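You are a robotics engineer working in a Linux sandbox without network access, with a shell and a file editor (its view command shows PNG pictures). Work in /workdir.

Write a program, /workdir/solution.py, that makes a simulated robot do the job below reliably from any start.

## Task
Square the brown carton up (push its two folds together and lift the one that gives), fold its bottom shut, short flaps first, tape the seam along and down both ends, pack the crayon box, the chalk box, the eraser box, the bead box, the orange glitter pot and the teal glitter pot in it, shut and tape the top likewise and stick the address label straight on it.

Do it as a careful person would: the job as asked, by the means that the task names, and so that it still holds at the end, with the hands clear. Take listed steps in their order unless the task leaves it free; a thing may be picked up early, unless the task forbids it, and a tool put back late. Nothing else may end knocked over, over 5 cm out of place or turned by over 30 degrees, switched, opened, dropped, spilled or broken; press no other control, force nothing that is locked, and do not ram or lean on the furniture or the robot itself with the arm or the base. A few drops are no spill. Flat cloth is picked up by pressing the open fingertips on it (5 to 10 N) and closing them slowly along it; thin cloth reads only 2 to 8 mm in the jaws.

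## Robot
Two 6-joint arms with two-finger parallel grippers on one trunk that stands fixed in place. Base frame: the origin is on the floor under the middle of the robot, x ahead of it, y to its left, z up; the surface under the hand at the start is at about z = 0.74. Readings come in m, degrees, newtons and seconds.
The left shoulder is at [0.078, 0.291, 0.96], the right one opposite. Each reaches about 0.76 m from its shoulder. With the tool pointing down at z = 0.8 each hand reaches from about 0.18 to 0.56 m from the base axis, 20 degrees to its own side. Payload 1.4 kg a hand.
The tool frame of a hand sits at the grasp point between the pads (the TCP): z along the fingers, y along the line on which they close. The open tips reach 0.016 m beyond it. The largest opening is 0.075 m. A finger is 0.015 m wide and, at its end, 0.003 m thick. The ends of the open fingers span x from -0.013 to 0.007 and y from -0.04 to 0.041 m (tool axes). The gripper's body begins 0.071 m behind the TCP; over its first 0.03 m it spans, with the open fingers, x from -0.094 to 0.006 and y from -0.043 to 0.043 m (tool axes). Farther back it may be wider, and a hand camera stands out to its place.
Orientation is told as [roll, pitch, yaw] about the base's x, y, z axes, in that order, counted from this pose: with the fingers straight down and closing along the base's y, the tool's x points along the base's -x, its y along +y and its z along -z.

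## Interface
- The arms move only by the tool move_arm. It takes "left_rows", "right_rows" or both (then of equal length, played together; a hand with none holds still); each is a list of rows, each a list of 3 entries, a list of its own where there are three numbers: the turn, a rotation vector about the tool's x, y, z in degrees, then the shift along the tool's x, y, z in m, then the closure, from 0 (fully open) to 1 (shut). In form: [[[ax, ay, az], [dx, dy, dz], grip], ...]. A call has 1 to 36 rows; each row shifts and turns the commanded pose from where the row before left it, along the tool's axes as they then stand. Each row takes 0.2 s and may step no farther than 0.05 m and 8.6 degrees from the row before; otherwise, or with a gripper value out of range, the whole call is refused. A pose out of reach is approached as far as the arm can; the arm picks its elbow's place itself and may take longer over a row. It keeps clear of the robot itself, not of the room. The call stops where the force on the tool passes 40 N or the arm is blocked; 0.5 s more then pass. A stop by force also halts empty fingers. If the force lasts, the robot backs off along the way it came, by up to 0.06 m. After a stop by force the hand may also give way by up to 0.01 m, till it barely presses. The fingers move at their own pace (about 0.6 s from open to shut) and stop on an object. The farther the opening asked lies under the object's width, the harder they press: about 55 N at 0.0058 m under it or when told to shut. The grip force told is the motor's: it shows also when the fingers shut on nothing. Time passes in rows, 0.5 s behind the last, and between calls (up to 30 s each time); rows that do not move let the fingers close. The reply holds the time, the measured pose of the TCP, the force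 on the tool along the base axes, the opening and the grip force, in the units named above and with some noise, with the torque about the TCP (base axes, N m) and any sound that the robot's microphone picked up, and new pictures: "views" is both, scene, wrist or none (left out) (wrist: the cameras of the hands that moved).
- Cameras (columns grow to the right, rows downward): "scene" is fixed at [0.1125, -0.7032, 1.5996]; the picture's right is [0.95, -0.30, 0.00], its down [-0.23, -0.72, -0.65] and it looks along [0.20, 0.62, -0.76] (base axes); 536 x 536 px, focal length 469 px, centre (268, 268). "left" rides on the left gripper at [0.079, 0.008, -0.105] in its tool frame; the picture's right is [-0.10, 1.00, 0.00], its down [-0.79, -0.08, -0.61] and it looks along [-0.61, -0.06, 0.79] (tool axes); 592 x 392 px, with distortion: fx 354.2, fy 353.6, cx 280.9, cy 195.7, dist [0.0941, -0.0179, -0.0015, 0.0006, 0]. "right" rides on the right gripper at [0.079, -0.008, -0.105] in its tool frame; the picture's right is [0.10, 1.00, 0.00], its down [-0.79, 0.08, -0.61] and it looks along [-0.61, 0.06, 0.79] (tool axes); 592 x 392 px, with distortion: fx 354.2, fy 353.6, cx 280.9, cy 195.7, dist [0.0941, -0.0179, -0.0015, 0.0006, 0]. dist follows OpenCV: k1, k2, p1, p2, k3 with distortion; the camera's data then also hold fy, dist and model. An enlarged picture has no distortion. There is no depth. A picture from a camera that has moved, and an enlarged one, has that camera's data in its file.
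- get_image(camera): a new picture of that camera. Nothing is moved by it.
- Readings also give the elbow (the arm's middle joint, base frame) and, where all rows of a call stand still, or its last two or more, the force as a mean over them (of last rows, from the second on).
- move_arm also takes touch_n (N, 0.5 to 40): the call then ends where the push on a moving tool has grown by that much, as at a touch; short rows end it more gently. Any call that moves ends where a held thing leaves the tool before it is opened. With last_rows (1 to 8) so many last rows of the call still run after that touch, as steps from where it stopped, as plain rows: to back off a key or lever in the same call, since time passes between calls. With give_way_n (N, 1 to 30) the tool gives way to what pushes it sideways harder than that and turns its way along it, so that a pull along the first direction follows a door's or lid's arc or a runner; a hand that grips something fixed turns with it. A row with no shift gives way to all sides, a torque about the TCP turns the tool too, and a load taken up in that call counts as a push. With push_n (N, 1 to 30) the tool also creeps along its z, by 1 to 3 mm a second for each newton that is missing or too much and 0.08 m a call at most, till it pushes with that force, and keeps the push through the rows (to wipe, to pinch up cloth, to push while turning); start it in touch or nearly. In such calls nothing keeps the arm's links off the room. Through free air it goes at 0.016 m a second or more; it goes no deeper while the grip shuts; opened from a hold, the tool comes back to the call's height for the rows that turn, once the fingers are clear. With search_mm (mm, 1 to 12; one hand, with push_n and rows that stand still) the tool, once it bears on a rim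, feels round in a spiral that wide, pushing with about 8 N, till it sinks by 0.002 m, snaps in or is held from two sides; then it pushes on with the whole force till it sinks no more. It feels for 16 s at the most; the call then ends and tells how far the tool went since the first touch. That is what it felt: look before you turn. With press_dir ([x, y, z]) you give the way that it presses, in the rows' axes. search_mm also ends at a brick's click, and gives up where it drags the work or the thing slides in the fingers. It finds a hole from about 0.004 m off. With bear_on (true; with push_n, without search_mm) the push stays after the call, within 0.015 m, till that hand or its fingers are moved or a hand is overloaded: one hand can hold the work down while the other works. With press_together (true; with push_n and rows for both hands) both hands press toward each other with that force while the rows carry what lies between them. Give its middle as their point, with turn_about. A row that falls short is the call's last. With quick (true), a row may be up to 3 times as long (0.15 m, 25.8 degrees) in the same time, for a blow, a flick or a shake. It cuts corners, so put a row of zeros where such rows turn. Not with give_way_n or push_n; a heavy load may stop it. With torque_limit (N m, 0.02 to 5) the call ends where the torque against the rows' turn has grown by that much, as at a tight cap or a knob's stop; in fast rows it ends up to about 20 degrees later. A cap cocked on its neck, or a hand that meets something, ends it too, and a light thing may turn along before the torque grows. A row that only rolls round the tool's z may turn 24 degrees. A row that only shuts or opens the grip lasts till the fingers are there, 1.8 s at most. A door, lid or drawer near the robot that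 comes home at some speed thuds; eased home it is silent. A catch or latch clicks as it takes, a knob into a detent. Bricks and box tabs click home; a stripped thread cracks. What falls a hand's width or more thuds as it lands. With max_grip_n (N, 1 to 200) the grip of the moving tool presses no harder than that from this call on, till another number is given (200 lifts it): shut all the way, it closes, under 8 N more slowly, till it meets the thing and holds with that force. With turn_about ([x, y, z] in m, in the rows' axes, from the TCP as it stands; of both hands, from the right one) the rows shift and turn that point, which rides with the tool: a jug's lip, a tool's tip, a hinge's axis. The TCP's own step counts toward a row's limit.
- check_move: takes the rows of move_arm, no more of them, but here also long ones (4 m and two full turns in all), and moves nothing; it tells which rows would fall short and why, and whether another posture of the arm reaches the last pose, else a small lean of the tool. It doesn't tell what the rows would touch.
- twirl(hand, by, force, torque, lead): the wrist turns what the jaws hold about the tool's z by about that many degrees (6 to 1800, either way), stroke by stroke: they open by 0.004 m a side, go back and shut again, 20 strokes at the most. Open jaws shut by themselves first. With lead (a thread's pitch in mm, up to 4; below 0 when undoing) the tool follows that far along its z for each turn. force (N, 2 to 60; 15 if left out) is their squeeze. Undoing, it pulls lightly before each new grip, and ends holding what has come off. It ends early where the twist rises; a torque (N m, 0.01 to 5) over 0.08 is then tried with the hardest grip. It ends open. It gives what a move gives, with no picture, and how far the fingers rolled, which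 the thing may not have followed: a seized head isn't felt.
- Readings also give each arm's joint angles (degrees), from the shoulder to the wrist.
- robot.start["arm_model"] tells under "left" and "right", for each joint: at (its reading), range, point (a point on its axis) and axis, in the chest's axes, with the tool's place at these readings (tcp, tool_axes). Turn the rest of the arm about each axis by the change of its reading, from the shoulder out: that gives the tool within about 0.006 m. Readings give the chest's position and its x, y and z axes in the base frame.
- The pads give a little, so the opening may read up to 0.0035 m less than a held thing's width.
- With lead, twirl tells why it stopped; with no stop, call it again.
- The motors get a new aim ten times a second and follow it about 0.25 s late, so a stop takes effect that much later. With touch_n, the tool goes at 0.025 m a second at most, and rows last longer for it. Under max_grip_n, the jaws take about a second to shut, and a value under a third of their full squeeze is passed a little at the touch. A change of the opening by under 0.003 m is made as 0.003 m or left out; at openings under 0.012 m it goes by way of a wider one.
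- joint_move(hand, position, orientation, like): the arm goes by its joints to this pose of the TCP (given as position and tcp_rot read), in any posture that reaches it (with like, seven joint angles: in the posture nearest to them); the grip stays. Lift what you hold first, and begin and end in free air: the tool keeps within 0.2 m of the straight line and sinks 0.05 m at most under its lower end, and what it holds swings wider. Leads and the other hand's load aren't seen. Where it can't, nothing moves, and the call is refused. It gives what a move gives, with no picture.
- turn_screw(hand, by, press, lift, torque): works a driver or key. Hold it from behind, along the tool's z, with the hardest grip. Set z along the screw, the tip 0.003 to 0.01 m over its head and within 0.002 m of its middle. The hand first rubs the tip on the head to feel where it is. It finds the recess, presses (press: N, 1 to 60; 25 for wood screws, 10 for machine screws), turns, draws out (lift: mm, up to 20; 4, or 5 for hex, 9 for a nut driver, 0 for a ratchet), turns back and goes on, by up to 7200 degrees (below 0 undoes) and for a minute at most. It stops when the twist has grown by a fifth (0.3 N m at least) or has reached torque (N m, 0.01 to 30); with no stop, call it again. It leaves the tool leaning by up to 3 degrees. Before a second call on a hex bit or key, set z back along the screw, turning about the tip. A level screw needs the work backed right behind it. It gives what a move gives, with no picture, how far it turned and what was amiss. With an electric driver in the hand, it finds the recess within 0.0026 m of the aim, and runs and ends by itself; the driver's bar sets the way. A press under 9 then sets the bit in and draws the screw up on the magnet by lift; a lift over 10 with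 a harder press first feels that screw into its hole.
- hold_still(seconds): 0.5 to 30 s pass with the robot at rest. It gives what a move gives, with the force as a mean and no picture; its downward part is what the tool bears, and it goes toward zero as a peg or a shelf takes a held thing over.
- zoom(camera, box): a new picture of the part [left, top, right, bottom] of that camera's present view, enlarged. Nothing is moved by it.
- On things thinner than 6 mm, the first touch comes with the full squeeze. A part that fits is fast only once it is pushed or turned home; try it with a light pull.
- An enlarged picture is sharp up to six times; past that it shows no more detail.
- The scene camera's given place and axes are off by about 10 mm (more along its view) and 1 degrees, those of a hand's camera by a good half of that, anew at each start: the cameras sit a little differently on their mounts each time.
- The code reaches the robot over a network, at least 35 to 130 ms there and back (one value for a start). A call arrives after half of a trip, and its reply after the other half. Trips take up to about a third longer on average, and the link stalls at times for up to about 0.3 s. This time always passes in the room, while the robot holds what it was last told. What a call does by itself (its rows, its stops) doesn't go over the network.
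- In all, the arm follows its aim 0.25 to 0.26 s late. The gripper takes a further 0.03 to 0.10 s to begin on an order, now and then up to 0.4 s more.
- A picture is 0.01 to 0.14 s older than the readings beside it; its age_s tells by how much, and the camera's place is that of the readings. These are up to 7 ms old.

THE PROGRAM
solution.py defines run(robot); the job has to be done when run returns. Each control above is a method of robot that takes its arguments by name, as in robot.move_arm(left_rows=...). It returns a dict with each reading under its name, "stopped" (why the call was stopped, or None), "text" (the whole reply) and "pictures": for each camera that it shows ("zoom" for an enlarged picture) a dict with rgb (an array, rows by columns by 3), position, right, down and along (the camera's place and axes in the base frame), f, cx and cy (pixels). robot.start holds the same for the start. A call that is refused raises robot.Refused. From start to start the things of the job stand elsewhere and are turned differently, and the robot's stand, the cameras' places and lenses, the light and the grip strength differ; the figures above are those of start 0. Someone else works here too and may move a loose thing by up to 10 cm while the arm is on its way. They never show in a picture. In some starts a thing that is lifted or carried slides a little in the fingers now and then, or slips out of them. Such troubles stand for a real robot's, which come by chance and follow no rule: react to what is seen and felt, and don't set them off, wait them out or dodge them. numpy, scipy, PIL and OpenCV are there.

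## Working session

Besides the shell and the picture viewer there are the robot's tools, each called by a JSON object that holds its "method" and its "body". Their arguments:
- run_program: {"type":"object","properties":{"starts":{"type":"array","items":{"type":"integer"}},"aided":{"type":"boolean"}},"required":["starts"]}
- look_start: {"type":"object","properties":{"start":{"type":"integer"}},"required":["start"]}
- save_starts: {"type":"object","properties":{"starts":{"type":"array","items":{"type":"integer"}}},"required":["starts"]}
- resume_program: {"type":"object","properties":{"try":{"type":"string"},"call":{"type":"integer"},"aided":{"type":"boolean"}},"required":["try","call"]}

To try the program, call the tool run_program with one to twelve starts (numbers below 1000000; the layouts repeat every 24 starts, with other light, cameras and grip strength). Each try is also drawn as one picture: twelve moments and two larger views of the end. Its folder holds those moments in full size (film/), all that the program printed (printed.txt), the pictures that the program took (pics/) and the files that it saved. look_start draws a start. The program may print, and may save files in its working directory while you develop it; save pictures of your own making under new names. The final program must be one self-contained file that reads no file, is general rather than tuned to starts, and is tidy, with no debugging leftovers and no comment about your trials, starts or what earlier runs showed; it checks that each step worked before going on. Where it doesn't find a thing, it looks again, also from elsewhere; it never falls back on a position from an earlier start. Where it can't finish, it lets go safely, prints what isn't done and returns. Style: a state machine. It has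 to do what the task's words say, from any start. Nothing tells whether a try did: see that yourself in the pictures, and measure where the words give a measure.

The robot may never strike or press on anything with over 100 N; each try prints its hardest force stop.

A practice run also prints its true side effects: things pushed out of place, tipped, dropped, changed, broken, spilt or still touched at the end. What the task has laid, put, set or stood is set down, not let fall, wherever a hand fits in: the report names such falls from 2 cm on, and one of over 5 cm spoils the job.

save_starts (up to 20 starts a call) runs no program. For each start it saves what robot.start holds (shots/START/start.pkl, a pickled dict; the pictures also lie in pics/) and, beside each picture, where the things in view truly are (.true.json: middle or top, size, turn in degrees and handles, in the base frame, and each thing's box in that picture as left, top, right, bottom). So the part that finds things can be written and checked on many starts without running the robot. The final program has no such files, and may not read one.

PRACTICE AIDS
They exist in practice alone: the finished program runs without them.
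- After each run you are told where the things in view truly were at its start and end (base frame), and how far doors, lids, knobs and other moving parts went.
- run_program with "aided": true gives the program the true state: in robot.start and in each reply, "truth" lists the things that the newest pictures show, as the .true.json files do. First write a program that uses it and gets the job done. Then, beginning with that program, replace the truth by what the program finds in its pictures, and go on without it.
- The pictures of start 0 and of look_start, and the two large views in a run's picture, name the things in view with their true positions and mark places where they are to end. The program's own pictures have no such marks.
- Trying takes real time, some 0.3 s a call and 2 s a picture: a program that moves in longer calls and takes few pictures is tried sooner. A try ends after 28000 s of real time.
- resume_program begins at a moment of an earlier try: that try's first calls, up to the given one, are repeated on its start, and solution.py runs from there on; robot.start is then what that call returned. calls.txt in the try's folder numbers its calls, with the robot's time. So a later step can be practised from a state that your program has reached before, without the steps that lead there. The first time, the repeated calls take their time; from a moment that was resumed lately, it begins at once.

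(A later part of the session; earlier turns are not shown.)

```bash
cd /workdir && d=runs/148_start222; python3 dev/mont.py tmp/m.png 2 .7 $d/s1033_trouble.jpg $d/s1031_gun0.jpg; grep -h " gun (" runs/14[07]_start*/log.txt | grep -o " o0\.[0-9]" | sort | uniq -c | tr '\n' ' '; grep -n " gun (.* o0\.[0-7]" runs/14[07]_start*/log.txt | cut -c1-110 | head -20
```

```text
     16  o0.0       5  o0.3      11  o0.7     143  o0.8       9  o0.9 runs/140_start83/log.txt:148:   #322 gun (368,-601) 50 o0.79 c1.32 s0.33 err (-2,7) 0
runs/140_start89/log.txt:104:   #279 gun (375,-571) 35 o0.79 c1.50 s0.30 err (-1,0) 0
runs/140_start89/log.txt:155:   #342 gun (376,-565) 36 o0.78 c1.50 s0.29 err (2,6) 1
runs/140_start89/log.txt:405:   #914 gun (372,-569) 36 o0.78 c1.47 s0.32 err (-2,2) 1
runs/140_start89/log.txt:456:   #975 gun (378,-571) 38 o0.76 c1.45 s0.29 err (0,6) 2
runs/140_start95/log.txt:236:   #556 gun (222,-457) 41 o0.70 c1.12 s0.31 err (3,19) -1 tilt 90
runs/147_start135/log.txt:26:   #119 gun (167,-629) 27 o0.00 c0.05 s0.29 err (-72,8) 8
runs/147_start135/log.txt:27:   #124 gun (193,105) -9 o0.38 c0.61 s0.42 err (-46,742) -28 old
runs/147_start135/log.txt:30:   #136 gun (661,30) 55 o0.02 c0.20 s0.46 err (422,667) 36 old
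runs/147_start135/log.txt:32:   #144 gun (628,111) -91 o0.02 c0.22 s0.37 err (389,748) -110 old
runs/147_start135/log.txt:37:   #152 gun (182,-620) 27 o0.00 c0.05 s0.26 err (-57,17) 8 old
runs/147_start135/log.txt:38:   #157 gun (193,106) -9 o0.38 c0.60 s0.42 err (-46,743) -28 old
runs/147_start135/log.txt:41:   #169 gun (669,32) 70 o0.02 c0.23 s0.47 err (430,669) 51 old
runs/147_start135/log.txt:43:   #177 gun (627,116) -89 o0.02 c0.18 s0.36 err (388,753) -108 old
runs/147_start135/log.txt:48:   #185 gun (180,-619) 28 o0.00 c0.05 s0.27 err (-59,18) 9 old
runs/147_start135/log.txt:49:   #190 gun (193,107) -10 o0.38 c0.60 s0.42 err (-46,744) -29 old
runs/147_start135/log.txt:50:   #194 gun (478,273) 142 o0.02 c0.14 s0.69 err (239,910) 123 old
runs/147_start135/log.txt:52:   #202 gun (659,33) 55 o0.02 c0.21 s0.46 err (420,670) 36 old
runs/147_start135/log.txt:54:   #210 gun (631,113) -91 o0.02 c0.20 s0.36 err (392,750) -110 old
runs/147_start135/log.txt:59:   #216 gun (182,-619) 28 o0.00 c0.05 s0.27 err (-57,18) 9 old
```

View /workdir/tmp/m.png

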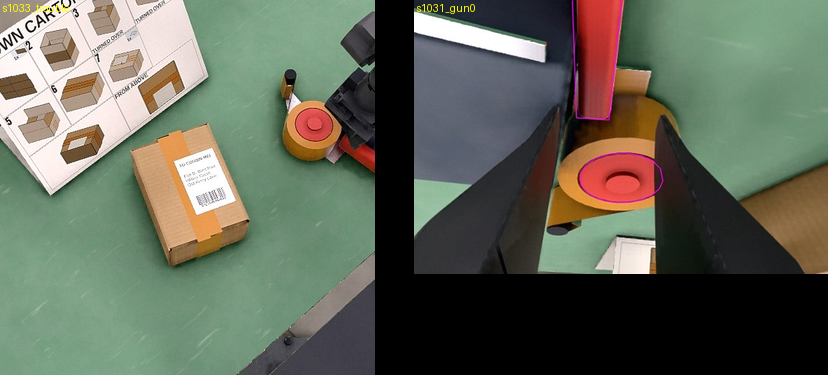

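```bash
cd /workdir && sed -n '14,27p' runs/147_start135/log.txt | cut -c1-200; echo; sed -n '222,238p' runs/140_start95/log.txt | cut -c1-170; grep -h -B3 -A1 "held thing left" runs/14[078]_start*/log.txt | grep -E "right hand" | cut -c1-200; grep -l "(right hand): the held thing left" runs/1[2-4]*/log.txt
```

```text
   #93 bead box (668,426) 96 o0.60 c1.70 s1.00 err (-11,2) 1
   #93 orange glitter pot (705,184) 0 o0.59 c1.68 s1.00 err (-8,3) 0
   #93 teal glitter pot (604,335) 0 o0.64 c1.69 s1.00 err (-10,3) 0
   #97 feeder (247,372) -149 o0.91 c0.89 s0.78 err (-220,818) -129
   #98 flat (507,29) -67.1
  squaring rooms (-12,12)
  work [ 0.47  -0.05   0.861] flat [0.507 0.029 0.74 ] -67 -> [0.49 0.04 0.74] -80
== shift_gun #98 t134 wall 169
   #103 gun (520,-244) 2 o0.87 c1.57 s0.48 err (-7,0) 1
#110 t151 gun r (463,-262,742) e(-2,0,-2) r(0,0,0) f(1,-1,-4) w22 F7 L(18,-7,-15)
  gun rest [ 0.225 -0.63   0.74 ] 20 383 24 40
  #118 t174 move_arm !!  heard: thud, thud
   #119 gun (167,-629) 27 o0.00 c0.05 s0.29 err (-72,8) 8
   #124 gun (193,105) -9 o0.38 c0.61 s0.42 err (-46,742) -28 old

   #500 trouble T(472,-39,861) -38  Kb:90 Fb:90 Lb:90 Kw:91 Lw:89 in (471,-37,901) -37.0
TROUBLE let_go the tape gun does not lie where it was put @let_go:2756>lay_gun:2849
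== review #506 t873 wall 1139
   #515 carton (473,-38,861) -37 th89 (89,88,90,93) o0.96 c1.85 s2.88 |  Kb:90 Fb:90 Lb:90 Kw:91 Lw:89 in (471,-37,901) -37.0
== check_tape #515 t894 wall 1161
   #516 carton (471,-37,861) -36 th89 (90,90,90,90) o0.96 c1.90 s1.00 |  in (471,-37,901) -37.0
  tape seen [0.05 0.13 1.  ]
   #534 carton (475,-39,861) -37 th87 (88,87,90,94) o0.95 c1.84 s2.89 |  Kb:90 Fb:90 Lb:90 Kw:91 Lw:89 in (471,-37,901) -37.0
== centre #534 t945 wall 1199
== tape #534 t945 wall 1199
   #538 carton (471,-37,861) -37 th87 (90,90,90,90) o0.88 c1.76 s0.66 |  Kb:90 Fb:90 Lb:90 Rb:90 Kw:91 Lw:89 in (471,-37,901) -37.0
#540 both l (-72,13,56) e(4,5,7) r3 f(4,-1,-17) w70 T(472,-38,861) -38  Kb:90 Fb:90 Lb:90 Rb:90 Kw:91 Lw:89 in (471,-37,901) -37.0
   #544 gun (230,-464) 35 o0.81 c1.34 s0.30 err (6,5) 0
#551 t975 gun r (183,-503,740) e(-12,6,-5) r(1,2,-1) f(5,-1,-10) w36 F13 L(27,-7,-37)
   #556 gun (222,-457) 41 o0.70 c1.12 s0.31 err (3,19) -1 tilt 90
  #563 t988 move_arm !! stopped in row 2 (right hand): the force on the tool passed its limit at 58 N (the readings are from after the stop); the commanded pose is now th
#563 t988 trouble l (427,13,925) e(10,-1,16) r(-2,-4,1) f(1,-2,-17) w70 F1 L(10,14,-21) | r (197,-493,766) e(0,0,0) r(0,0,0) f(0,0,0) w45 F6 L(0,0,0)
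  #1016 t1930 move_arm !! stopped in row 20 (right hand): the held thing left the tool; the commanded pose is now the measured one heard: thud ; stopped in row 20 (right hand): the held thing left the
TROUBLE return_gun stopped in row 20 (right hand): the held thing left the tool; the commanded pose is now the measured @return_gun:3268>lay_gun:2971>lay_gun:1842>travel:939>follow:956>play:674
  #101 t160 move_arm !! stopped in row 12 (right hand): the held thing left the tool; the commanded pose is now the measured one stopped in row 12 (right hand): the held thing left the tool; the comma
TROUBLE shift_gun stopped in row 12 (right hand): the held thing left the tool; the commanded pose is now the measured @shift_gun:2985>lay_gun:2971>lay_gun:1842>travel:939>follow:956>play:674
runs/148_start222/log.txt
runs/148_start228/log.txt
runs/149_start228/log.txt
```

```bash
cd /workdir && cat dev/data.py | head -30; python3 - <<'E'
exec(open('dev/ed.py').read())
between('g3_tape','def gun_grip(','def gun_room(','''ON_EDGE = Pose(vec(0, 0, .05), rot(Y, -21) @ rot(X, -90))
LEANING = BASE.turned(rot(X, -20), vec(0, .062, 0))


def gun_grip(tilt, turn=0, back=0.0):
    return tip_at(vec(-.055 - back, -.017, .005), rot(Y, -tilt) @ rot(Z, turn) @ DOWN)


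def edge_grip(tilt, turn):
    """A grip for a gun that has fallen and stands on its roll and the end of its handle."""
    return tip_at(vec(-.06, -.002, .029), rot(X, 90) @ rot(Y, -tilt) @ rot(Z, turn) @ DOWN)


REVERSED = gun_grip(10, 180)


def is_flat(gun):
    return gun.R[2, 2] > .7


def laying(grip):
    """The hand's pose for laying the gun flat. From the side it can only lay it nearly so."""
    return grip if abs(grip.R[2, 1]) < .7 else LEANING @ grip


''')
between('g3_tape','def plain_grip(','def over_gun(','''def grip_for(body, gun, wanted):
    """The wanted grip if there is room for it, or else the best one for the gun as it lies."""
    if is_flat(gun):
        options = [(wanted, -40)] * (wanted is not None) + [
            (gun_grip(tilt, turn, back), .01 * tilt + turn / 6 + 1000 * back)
            for tilt in (10, 16, 22, 28, 40) for turn in (0, 180) for back in (0, .03, .06)]
    else:
        options = [(edge_grip(tilt, turn), .1 * abs(tilt)) for tilt in (-20, -10, 0, 10, 20) for turn in (0, 180)]
    around = [getattr(thing, "hull", thing) for name, thing in body.things.items() if name != "gun"]
    rooms = [grip_rooms(body, [gun], [grip], around) for grip, _ in options]
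    best = np.argmin([crowding(room, 8) + cost for room, (_, cost) in zip(rooms, options)]); log("  gun grip", best, round(options[best][1], 2), ints(rooms[0]), ints(rooms[best]))
    return options[best][0]


def gun_rest(body, held, wanted, obstacles, on_table):
    """A free place where the gun can be laid down as it is held and, if there is one, taken up in the wanted grip."""
    places = [level(x, y, TABLE, yaw) for x in np.arange(.21, .6, .015) for y in np.arange(-.63, -.1, .015)
              for yaw in (*range(-100, -20, 5), *range(20, 111, 5))]
    places, grips = [place for place in places if on_table(place @ GUN_FEET).min() > .005], [laying(held), wanted]
    for grip in grips:
        rooms = grip_rooms(body, places, [grip])
        places = [place for place, room in zip(places, rooms) if room > min(6, rooms.max() - 3)]
    balls = np.array([place @ GUN_BALLS[:, :3] for place in places])
    gaps = np.min([(distance_to(box, balls) - GUN_BALLS[:, 3]).min(1) for box in obstacles], 0)
    rooms = grip_rooms(body, places, grips, obstacles)
    footing = np.array([min(on_table(place @ GUN_FEET).min(), .04) for place in places])
    best = np.argmax(np.minimum(1000 * gaps, 30) + np.minimum(rooms, 20) + 250 * footing - 30 * ((gaps < .008) | (rooms < 6)))
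    log("  gun rest", places[best].p, round(places[best].yaw), round(1000 * gaps[best]), round(rooms[best]), round(1000 * footing[best]))
    return places[best]


''')
between('g3_tape','def holds_gun(','class Taping:','''def holds_gun(body, flat=True):
    return abs(body.right.width - (.021 if flat else .03)) < .007


def take_gun(body, gun, grip):
    """From above the gun, take it up; tell whether the jaws hold its handle."""
    pose, arm = gun @ grip, body.right
    body.move(right=pose.shifted(.025 * Z))
    body.settle("right")
    body.move(right=pose, speed=.05)
    body.settle("right", tries=1)
    body.move(right=[1, 1, 1, 1], max_grip_n=200); arms("gun", ["right"])
    if not holds_gun(body, is_flat(gun)):
        body.move(right=[closure(.05)] * 3 + [pose.shifted(.07 * Z)])
        return False
    del body.things["gun"]
    arm.carry(arm.pose.inverse() @ gun, GUN_BALLS, 4.3, vec(.02, 0, .028))
    body.move(right=pose.shifted(.07 * Z), speed=.08)
    return holds_gun(body, is_flat(gun))


def lay_gun(body, gun):
    arm = body.right
    pose = gun @ laying(arm.held.inverse())
    body.travel("right", pose.shifted(.07 * Z))
    body.move(right=pose.shifted(.015 * Z), speed=.1)
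    body.settle("right")
    body.move(right=pose, speed=.04)
    arm.carry()
    out = drawn_back(pose, .045 * (pose.R[2, 2] > -.5))
    body.move(right=[pose] + [closure(.05)] * 3 + [out, out.shifted(.07 * Z)], speed=.1)


''')
between('g7_see','LOOKS["gun"] =','LOOKS["feeder"]','''RED, HANDLE = tint(hued((348, 372), (.42, 1)), -.6), brick((-.153, -.028, .013), (-.028, -.006, .045))
LOOKS["gun"] = Look([(RED, [drum(.032, .009, .034, .052, .056), HANDLE])], range(0, 360, 8))
FALLEN_GUN = Look([(RED, [ON_EDGE @ HANDLE]), (tint(hued((22, 48), (.5, 1)), -.6), [ON_EDGE @ drum(.032, .009, .053, .005, .053)])],
                  range(0, 360, 8))
''')
E
cat src/*.py > tmp/lib.py; cd dev; cat > t221.py <<'E'
from data import *
import sys
fs=[('148_start228',n) for n in (110,122,137,147)]+[('148_start222',1026)]
for r,n in fs:
    cam,d=load(glob.glob('/workdir/runs/%s/d%04d_gun0.pkl'%(r,n))[0]); t=d['truth']['red tape gun']
    a=spot(cam,LOOKS['gun']); b=spot(cam,FALLEN_GUN)
    print(r,n,cam.rgb.shape,t['centre'],t['yaw'],t['tilt'])
    for f in (a,b): print('    ',None if f.found is None else (ints(1000*f.found.p),round(f.found.yaw)),np.round(f[1:],2))
for r,n in [('148_start228',113),('148_start228',127),('140_start95',556),('148_start222',1031)]:
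    g=glob.glob('/workdir/runs/%s/d%04d_gun0.pkl'%(r,n))
    if not g: continue
    cam,d=load(g[0]); t=d['truth']['red tape gun']; P=level(t['centre'][0]+.005,t['centre'][1]-.004,TABLE,t['yaw']+3)
    f=locate([cam],FALLEN_GUN,P,.006); print(r,n,t['centre'],t['yaw'],t['tilt'],None if f.found is None else (ints(1000*f.found.p),round(f.found.yaw)),np.round(f[1:],2))
E
python3 t221.py
```

```text
from off import *
import zlib
def load(f):
    raw=open(f,'rb').read()
    try: d=pickle.loads(raw)
    except Exception: d=pickle.loads(zlib.decompress(raw))
    c=object.__new__(Camera); c.rgb=cv2.imdecode(np.frombuffer(d['rgb'],np.uint8),1).astype(np.float32)
    c.pose=Pose(d['p'],d['R']); c.f=d['f']; c.c=d['c']; c.dist=d['dist']
    c.clear=np.ones(c.rgb.shape[:2],np.uint8)
    for h,(q,e,w) in d.get('q',{}).items():
        a=BODY.arms[h]; a.errors=e; m,r=a.balls(q[None],w); c.hide(m[0],r)
    return c,d
BODY=fake_body()
def save(name,ims,cols,scale=1.0):
    h=max(i.shape[0] for i in ims); w=max(i.shape[1] for i in ims); rows=(len(ims)+cols-1)//cols
    M=np.zeros((rows*h,cols*w,3),np.uint8)
    for k,i in enumerate(ims): M[k//cols*h:k//cols*h+i.shape[0],k%cols*w:k%cols*w+i.shape[1]]=np.clip(i,0,255)
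    if scale!=1: M=cv2.resize(M,None,fx=scale,fy=scale,interpolation=cv2.INTER_AREA)
    cv2.imwrite('/workdir/tmp/'+name,M[...,::-1])
def aimed(c,p,r,n=160):
    R=axes(p-c.pose.p,x=c.pose.R[:,0]); u=(np.arange(n)-n/2+.5)/(n/2)*r/norm(p-c.pose.p)
    rays=np.stack([*np.meshgrid(u,u),np.ones((n,n))],-1); px=c.project(c.pose.p+rays@R.T)
    return c.sample(px),c.shows(px).mean()
def scene_set(n,run='090'):
    """calibrated scene pictures of a dumped start, and its truth"""
    f='/workdir/tmp/set%d.pkl'%n
    L={g.split('/')[-1][6:-4]:load(g) for g in sorted(glob.glob('/workdir/runs/%s_start%d/d*.pkl'%(run,n)))}
    T=truth(n); T.update(L['full'][1]['truth']); flat=flat_truth(T)
    cams={k:c for k,(c,d) in L.items()}; c=cams['z45_5']; e=aligned_on_flat(c,flat) or aligned_on_flat(c,flat,70)
    err=lambda x: BASE.turned(from_rotvec(x[3:6]),c.pose.p).shifted(.01*x[:3])
148_start228 110 (1072, 1072, 3) [0.555, -0.23, 0.789] -60.0 90
     ('(501,-148,740)', 107) [0.5  0.84 1.  ]
     ('(529,-246,740)', -60) [0.95 1.57 1.  ]
148_start228 122 (1072, 1072, 3) [0.555, -0.23, 0.789] -59.0 90
     ('(499,-149,740)', 108) [0.49 0.83 1.  ]
     ('(529,-246,740)', -58) [0.95 1.58 1.  ]
148_start228 137 (1072, 1072, 3) [0.555, -0.23, 0.789] -59.0 90
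     ('(499,-149,740)', 108) [0.5  0.84 1.  ]
     ('(529,-247,740)', -58) [0.95 1.57 1.  ]
148_start228 147 (392, 592, 3) [0.554, -0.231, 0.789] -58.0 90
     ('(521,-176,740)', 84) [0.67 1.09 0.16]
     None [0. 0. 0.]
148_start222 1026 (1072, 1072, 3) [0.425, -0.275, 0.769] 8.0 0
     ('(427,-269,740)', 10) [0.92 1.61 1.  ]
     ('(434,-284,740)', 26) [0.55 0.95 1.  ]
148_start228 113 [0.555, -0.23, 0.789] -59.0 90 ('(528,-248,740)', -58) [0.99 1.86 0.27]
148_start228 127 [0.555, -0.23, 0.789] -59.0 90 ('(527,-249,740)', -58) [0.98 1.85 0.26]
140_start95 556 [0.219, -0.476, 0.777] 42.0 90 ('(243,-496,740)', 40) [0.98 1.72 0.16]
148_start222 1031 [0.425, -0.275, 0.769] 8.0 0 ('(428,-339,740)', -4) [0.45 0.53 0.58]
```

```bash
cd /workdir; wc -l src/*.py; cat src/g3_tape.py
```

```text
   160 src/a_head.py
   248 src/b_arm.py
   163 src/c_cam.py
   466 src/d_body.py
   172 src/e_flat.py
    72 src/f_carton.py
   241 src/g1_square.py
   253 src/g2_flaps.py
   213 src/g3_tape.py
    32 src/g4_turn.py
   194 src/g5_pack.py
   176 src/g6_label.py
   457 src/g7_see.py
   485 src/h_job.py
  3332 total


# ---------------------------------------------------------------- the tape gun
#
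# The gun's frame: x toward its nose, z up from the plate that it lies on. To tape, the hand must hold the
# handle with its camera toward the nose, which the wrist only manages once the gun has been laid askew.

ROLLER, ROLLER_RADIUS = vec(.143, -.05, .029), .012
GUN_BALLS = vec((.137, -.051, .014, .014), (.137, -.051, .042, .014), (.105, -.035, .028, .028), (.032, .009, .028, .056),
                (-.06, -.017, .029, .016), (-.1, -.017, .029, .016), (-.142, -.017, .029, .016))
GUN_FEET = vec((-.03, -.02, 0), (.05, .03, 0), (.06, -.04, 0))
LEG = .042


ON_EDGE = Pose(vec(0, 0, .05), rot(Y, -21) @ rot(X, -90))
LEANING = BASE.turned(rot(X, -20), vec(0, .062, 0))


def gun_grip(tilt, turn=0, back=0.0):
    return tip_at(vec(-.055 - back, -.017, .005), rot(Y, -tilt) @ rot(Z, turn) @ DOWN)


def edge_grip(tilt, turn):
    """A grip for a gun that has fallen and stands on its roll and the end of its handle."""
    return tip_at(vec(-.06, -.002, .029), rot(X, 90) @ rot(Y, -tilt) @ rot(Z, turn) @ DOWN)


REVERSED = gun_grip(10, 180)


def is_flat(gun):
    return gun.R[2, 2] > .7


def laying(grip):
    """The hand's pose for laying the gun flat. From the side it can only lay it nearly so."""
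    return grip if abs(grip.R[2, 1]) < .7 else LEANING @ grip


def gun_room(gun, obstacles):
    return min((distance_to(box, gun @ GUN_BALLS[:, :3]) - GUN_BALLS[:, 3]).min() for box in obstacles)


def grip_rooms(body, places, grips, obstacles=()):
    """For each place of the gun, the least room that the hand has for taking it in these grips."""
    return body.easiest("right", [[(place @ grip).shifted(up * Z) for grip in grips for up in (0, .07)] for place in places],
                        obstacles, width=.05)


def grip_for(body, gun, wanted):
    """The wanted grip if there is room for it, or else the best one for the gun as it lies."""
    if is_flat(gun):
        options = [(wanted, -40)] * (wanted is not None) + [
            (gun_grip(tilt, turn, back), .01 * tilt + turn / 6 + 1000 * back)
            for tilt in (10, 16, 22, 28, 40) for turn in (0, 180) for back in (0, .03, .06)]
    else:
        options = [(edge_grip(tilt, turn), .1 * abs(tilt)) for tilt in (-20, -10, 0, 10, 20) for turn in (0, 180)]
    around = [getattr(thing, "hull", thing) for name, thing in body.things.items() if name != "gun"]
    rooms = [grip_rooms(body, [gun], [grip], around) for grip, _ in options]
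    best = np.argmin([crowding(room, 8) + cost for room, (_, cost) in zip(rooms, options)]); log("  gun grip", best, round(options[best][1], 2), ints(rooms[0]), ints(rooms[best]))
    return options[best][0]


def gun_rest(body, held, wanted, obstacles, on_table):
    """A free place where the gun can be laid down as it is held and, if there is one, taken up in the wanted grip."""
    places = [level(x, y, TABLE, yaw) for x in np.arange(.21, .6, .015) for y in np.arange(-.63, -.1, .015)
              for yaw in (*range(-100, -20, 5), *range(20, 111, 5))]
    places, grips = [place for place in places if on_table(place @ GUN_FEET).min() > .005], [laying(held), wanted]
    for grip in grips:
        rooms = grip_rooms(body, places, [grip])
        places = [place for place, room in zip(places, rooms) if room > min(6, rooms.max() - 3)]
    balls = np.array([place @ GUN_BALLS[:, :3] for place in places])
    gaps = np.min([(distance_to(box, balls) - GUN_BALLS[:, 3]).min(1) for box in obstacles], 0)
    rooms = grip_rooms(body, places, grips, obstacles)
    footing = np.array([min(on_table(place @ GUN_FEET).min(), .04) for place in places])
    best = np.argmax(np.minimum(1000 * gaps, 30) + np.minimum(rooms, 20) + 250 * footing - 30 * ((gaps < .008) | (rooms < 6)))
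    log("  gun rest", places[best].p, round(places[best].yaw), round(1000 * gaps[best]), round(rooms[best]), round(1000 * footing[best]))
    return places[best]


def over_gun(body, gun, grip):
    body.approach("right", (gun @ grip).shifted(.07 * Z), closure(.05), 0)


def holds_gun(body, flat=True):
    return abs(body.right.width - (.021 if flat else .03)) < .007


def take_gun(body, gun, grip):
    """From above the gun, take it up; tell whether the jaws hold its handle."""
    pose, arm = gun @ grip, body.right
    body.move(right=pose.shifted(.025 * Z))
    body.settle("right")
    body.move(right=pose, speed=.05)
    body.settle("right", tries=1)
    body.move(right=[1, 1, 1, 1], max_grip_n=200); arms("gun", ["right"])
    if not holds_gun(body, is_flat(gun)):
        body.move(right=[closure(.05)] * 3 + [pose.shifted(.07 * Z)])
        return False
    del body.things["gun"]
    arm.carry(arm.pose.inverse() @ gun, GUN_BALLS, 4.3, vec(.02, 0, .028))
    body.move(right=pose.shifted(.07 * Z), speed=.08)
    return holds_gun(body, is_flat(gun))


def lay_gun(body, gun):
    arm = body.right
    pose = gun @ laying(arm.held.inverse())
    body.travel("right", pose.shifted(.07 * Z))
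    body.move(right=pose.shifted(.015 * Z), speed=.1)
    body.settle("right")
    body.move(right=pose, speed=.04)
    arm.carry()
    out = drawn_back(pose, .045 * (pose.R[2, 2] > -.5))
    body.move(right=[pose] + [closure(.05)] * 3 + [out, out.shifted(.07 * Z)], speed=.1)


class Taping:
    """The gun's way over a shut carton. In the seam's frame x runs from the far end to the near end and z is
    the height over the lid; the gun leans into the way that it goes."""

    def __init__(self, body, carton):
        self.body, self.arm = body, body.right
        self.seam = carton.pose @ level(0, 0, HINGE_HEIGHT[LEFT] + SKIN, 180)
        self.trim = np.zeros(3)
        self.arm.presses_at = self.arm.held @ ROLLER

    def pose(self, x, z, lean):
        R = np.column_stack([-sin(lean) * X - cos(lean) * Z, sin(lean) * Z - cos(lean) * X, Y])
        return self.seam @ Pose(vec(x, 0, z) + self.trim - R @ ROLLER, R) @ self.arm.held.inverse()

    @property
    def roller(self):
        return self.seam.local(self.arm.pose @ self.arm.presses_at)

    def roll(self, x, z, lean, push_x=0.0, push_z=0.0):
        """Go to a place, pressing. What the soft arm falls short of it across the push is added next time."""
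        push = vec(push_x, 0, push_z)
        self.body.move(right=(self.pose(x, z, lean), self.seam.R @ push), speed=.05)
        short = vec(x, 0, z) - self.roller
        self.trim = np.clip(self.trim + .6 * (short - dot(short, unit(push)) * unit(push)), -.025, .025)
        log("  #%d" % self.body.robot.calls, ints(vec(1000 * x, 1000 * z, lean, push_x, push_z)), ints(1000 * self.roller), "trim", ints(1000 * self.trim))
        if .005 - END < self.roller[0] < END - .02 and self.roller[2] < -.005:
            raise Trouble("the carton has given way to the gun")

    def begin(self):
        """Up the far wall, over its edge and on until the roller holds both flaps.

        The soft arm springs ahead from the edge. So the push turns downward as soon as the roller is up on it."""
        wall = -END - ROLLER_RADIUS
        self.body.approach("right", self.pose(wall - .03, -LEG, -15), None, 0)
        self.body.move(right=self.pose(wall - .014, -LEG, -15), speed=.05)
        self.body.settle("right")
        self.trim[2], self.body.heard = .008, ""
        self.roll(wall, -LEG, -15, 3)
        wall = self.roller[0]
        for z in (-LEG, -.031, -.022, -.015):
            self.roll(wall, z, -15, 5)
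        if "rip" not in self.body.heard:
            raise Trouble("the tape does not unwind")
        climbed = rounded = 0
        while True:
            x, _, z = self.roller
            wall = x if z < -.004 else wall
            if x > wall + .014:
                break
            if climbed + rounded > 24:
                raise Trouble("the roller does not get over the edge")
            if x < wall + .0095:
                self.roll(wall, min(.003 * climbed - .011, z + .012, .024), -15, max(.4 * climbed - 2, 2))
                climbed += 1
            else:
                self.trim[::2] = 0
                self.roll(x + .003, max(z, .004), -15, min(2 + .6 * rounded, 6), -1 - .2 * rounded)
                rounded += 1
        self.trim[::2] = 0
        for x in np.linspace(max(x - .008, wall + .02), -.02, 5):
            self.roll(x, ROLLER_RADIUS, 25 + 250 * x, 0, -6)
            if self.roller[2] < -.005:
                raise Trouble("the roller has not got over the edge")

    def finish(self):
        """Along the seam, over the near edge and down the wall, ever harder until tape is heard to unwind there.

        Then tip the blade into the tape."""
        for x in (.01, .045, .075, END - .01):
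            self.roll(x, ROLLER_RADIUS, 25 + 250 * x, 0, -6)
        top = self.roller[2]
        for _ in range(12):
            x, _, z = self.roller
            if z < top - ROLLER_RADIUS - .005:
                break
            round_edge = np.degrees(np.arccos(np.clip(1 - (top - z - .002) / ROLLER_RADIUS, 0, 1)))
            ahead = min(round_edge + 20, 90)
            self.roll(x + .007 * cos(ahead), z - .007 * sin(ahead), 52, -3 * sin(round_edge), -3 * cos(round_edge))
        wall, self.trim[0] = self.roller[0], 0
        self.roll(wall, min(-.015, self.roller[2]), 52, -9)
        if self.roller[2] > -LEG / 2:
            self.body.heard = ""
        for push in (9, 12, 15):
            for z in (-.03, -LEG):
                self.roll(wall, z, 52, -push)
            if "rip" in self.body.heard:
                break
        for lean in (38, 25):
            self.roll(wall, -LEG, lean, -7)
        self.body.move(right=[(self.pose(wall + .035, -.04, 25), FREE), self.pose(wall + .04, .05, 25)], speed=.08)

    def hold_down(self, carton):
        """Move the left hand from the seam to the left flap, to hold the carton against the gun."""
        ways = stack([self.pose(*key) for key in ((-.02, .012, 20), (.04, .012, 35), (.09, .012, 48), (.12, .01, 52), (.12, -LEG, 52),
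                                                  (.16, .05, 25))])
        put_finger(self.body, "left", [self.seam @ vec(0, -.06, .002)], carton, 18, self.arm.angles(ways))
```

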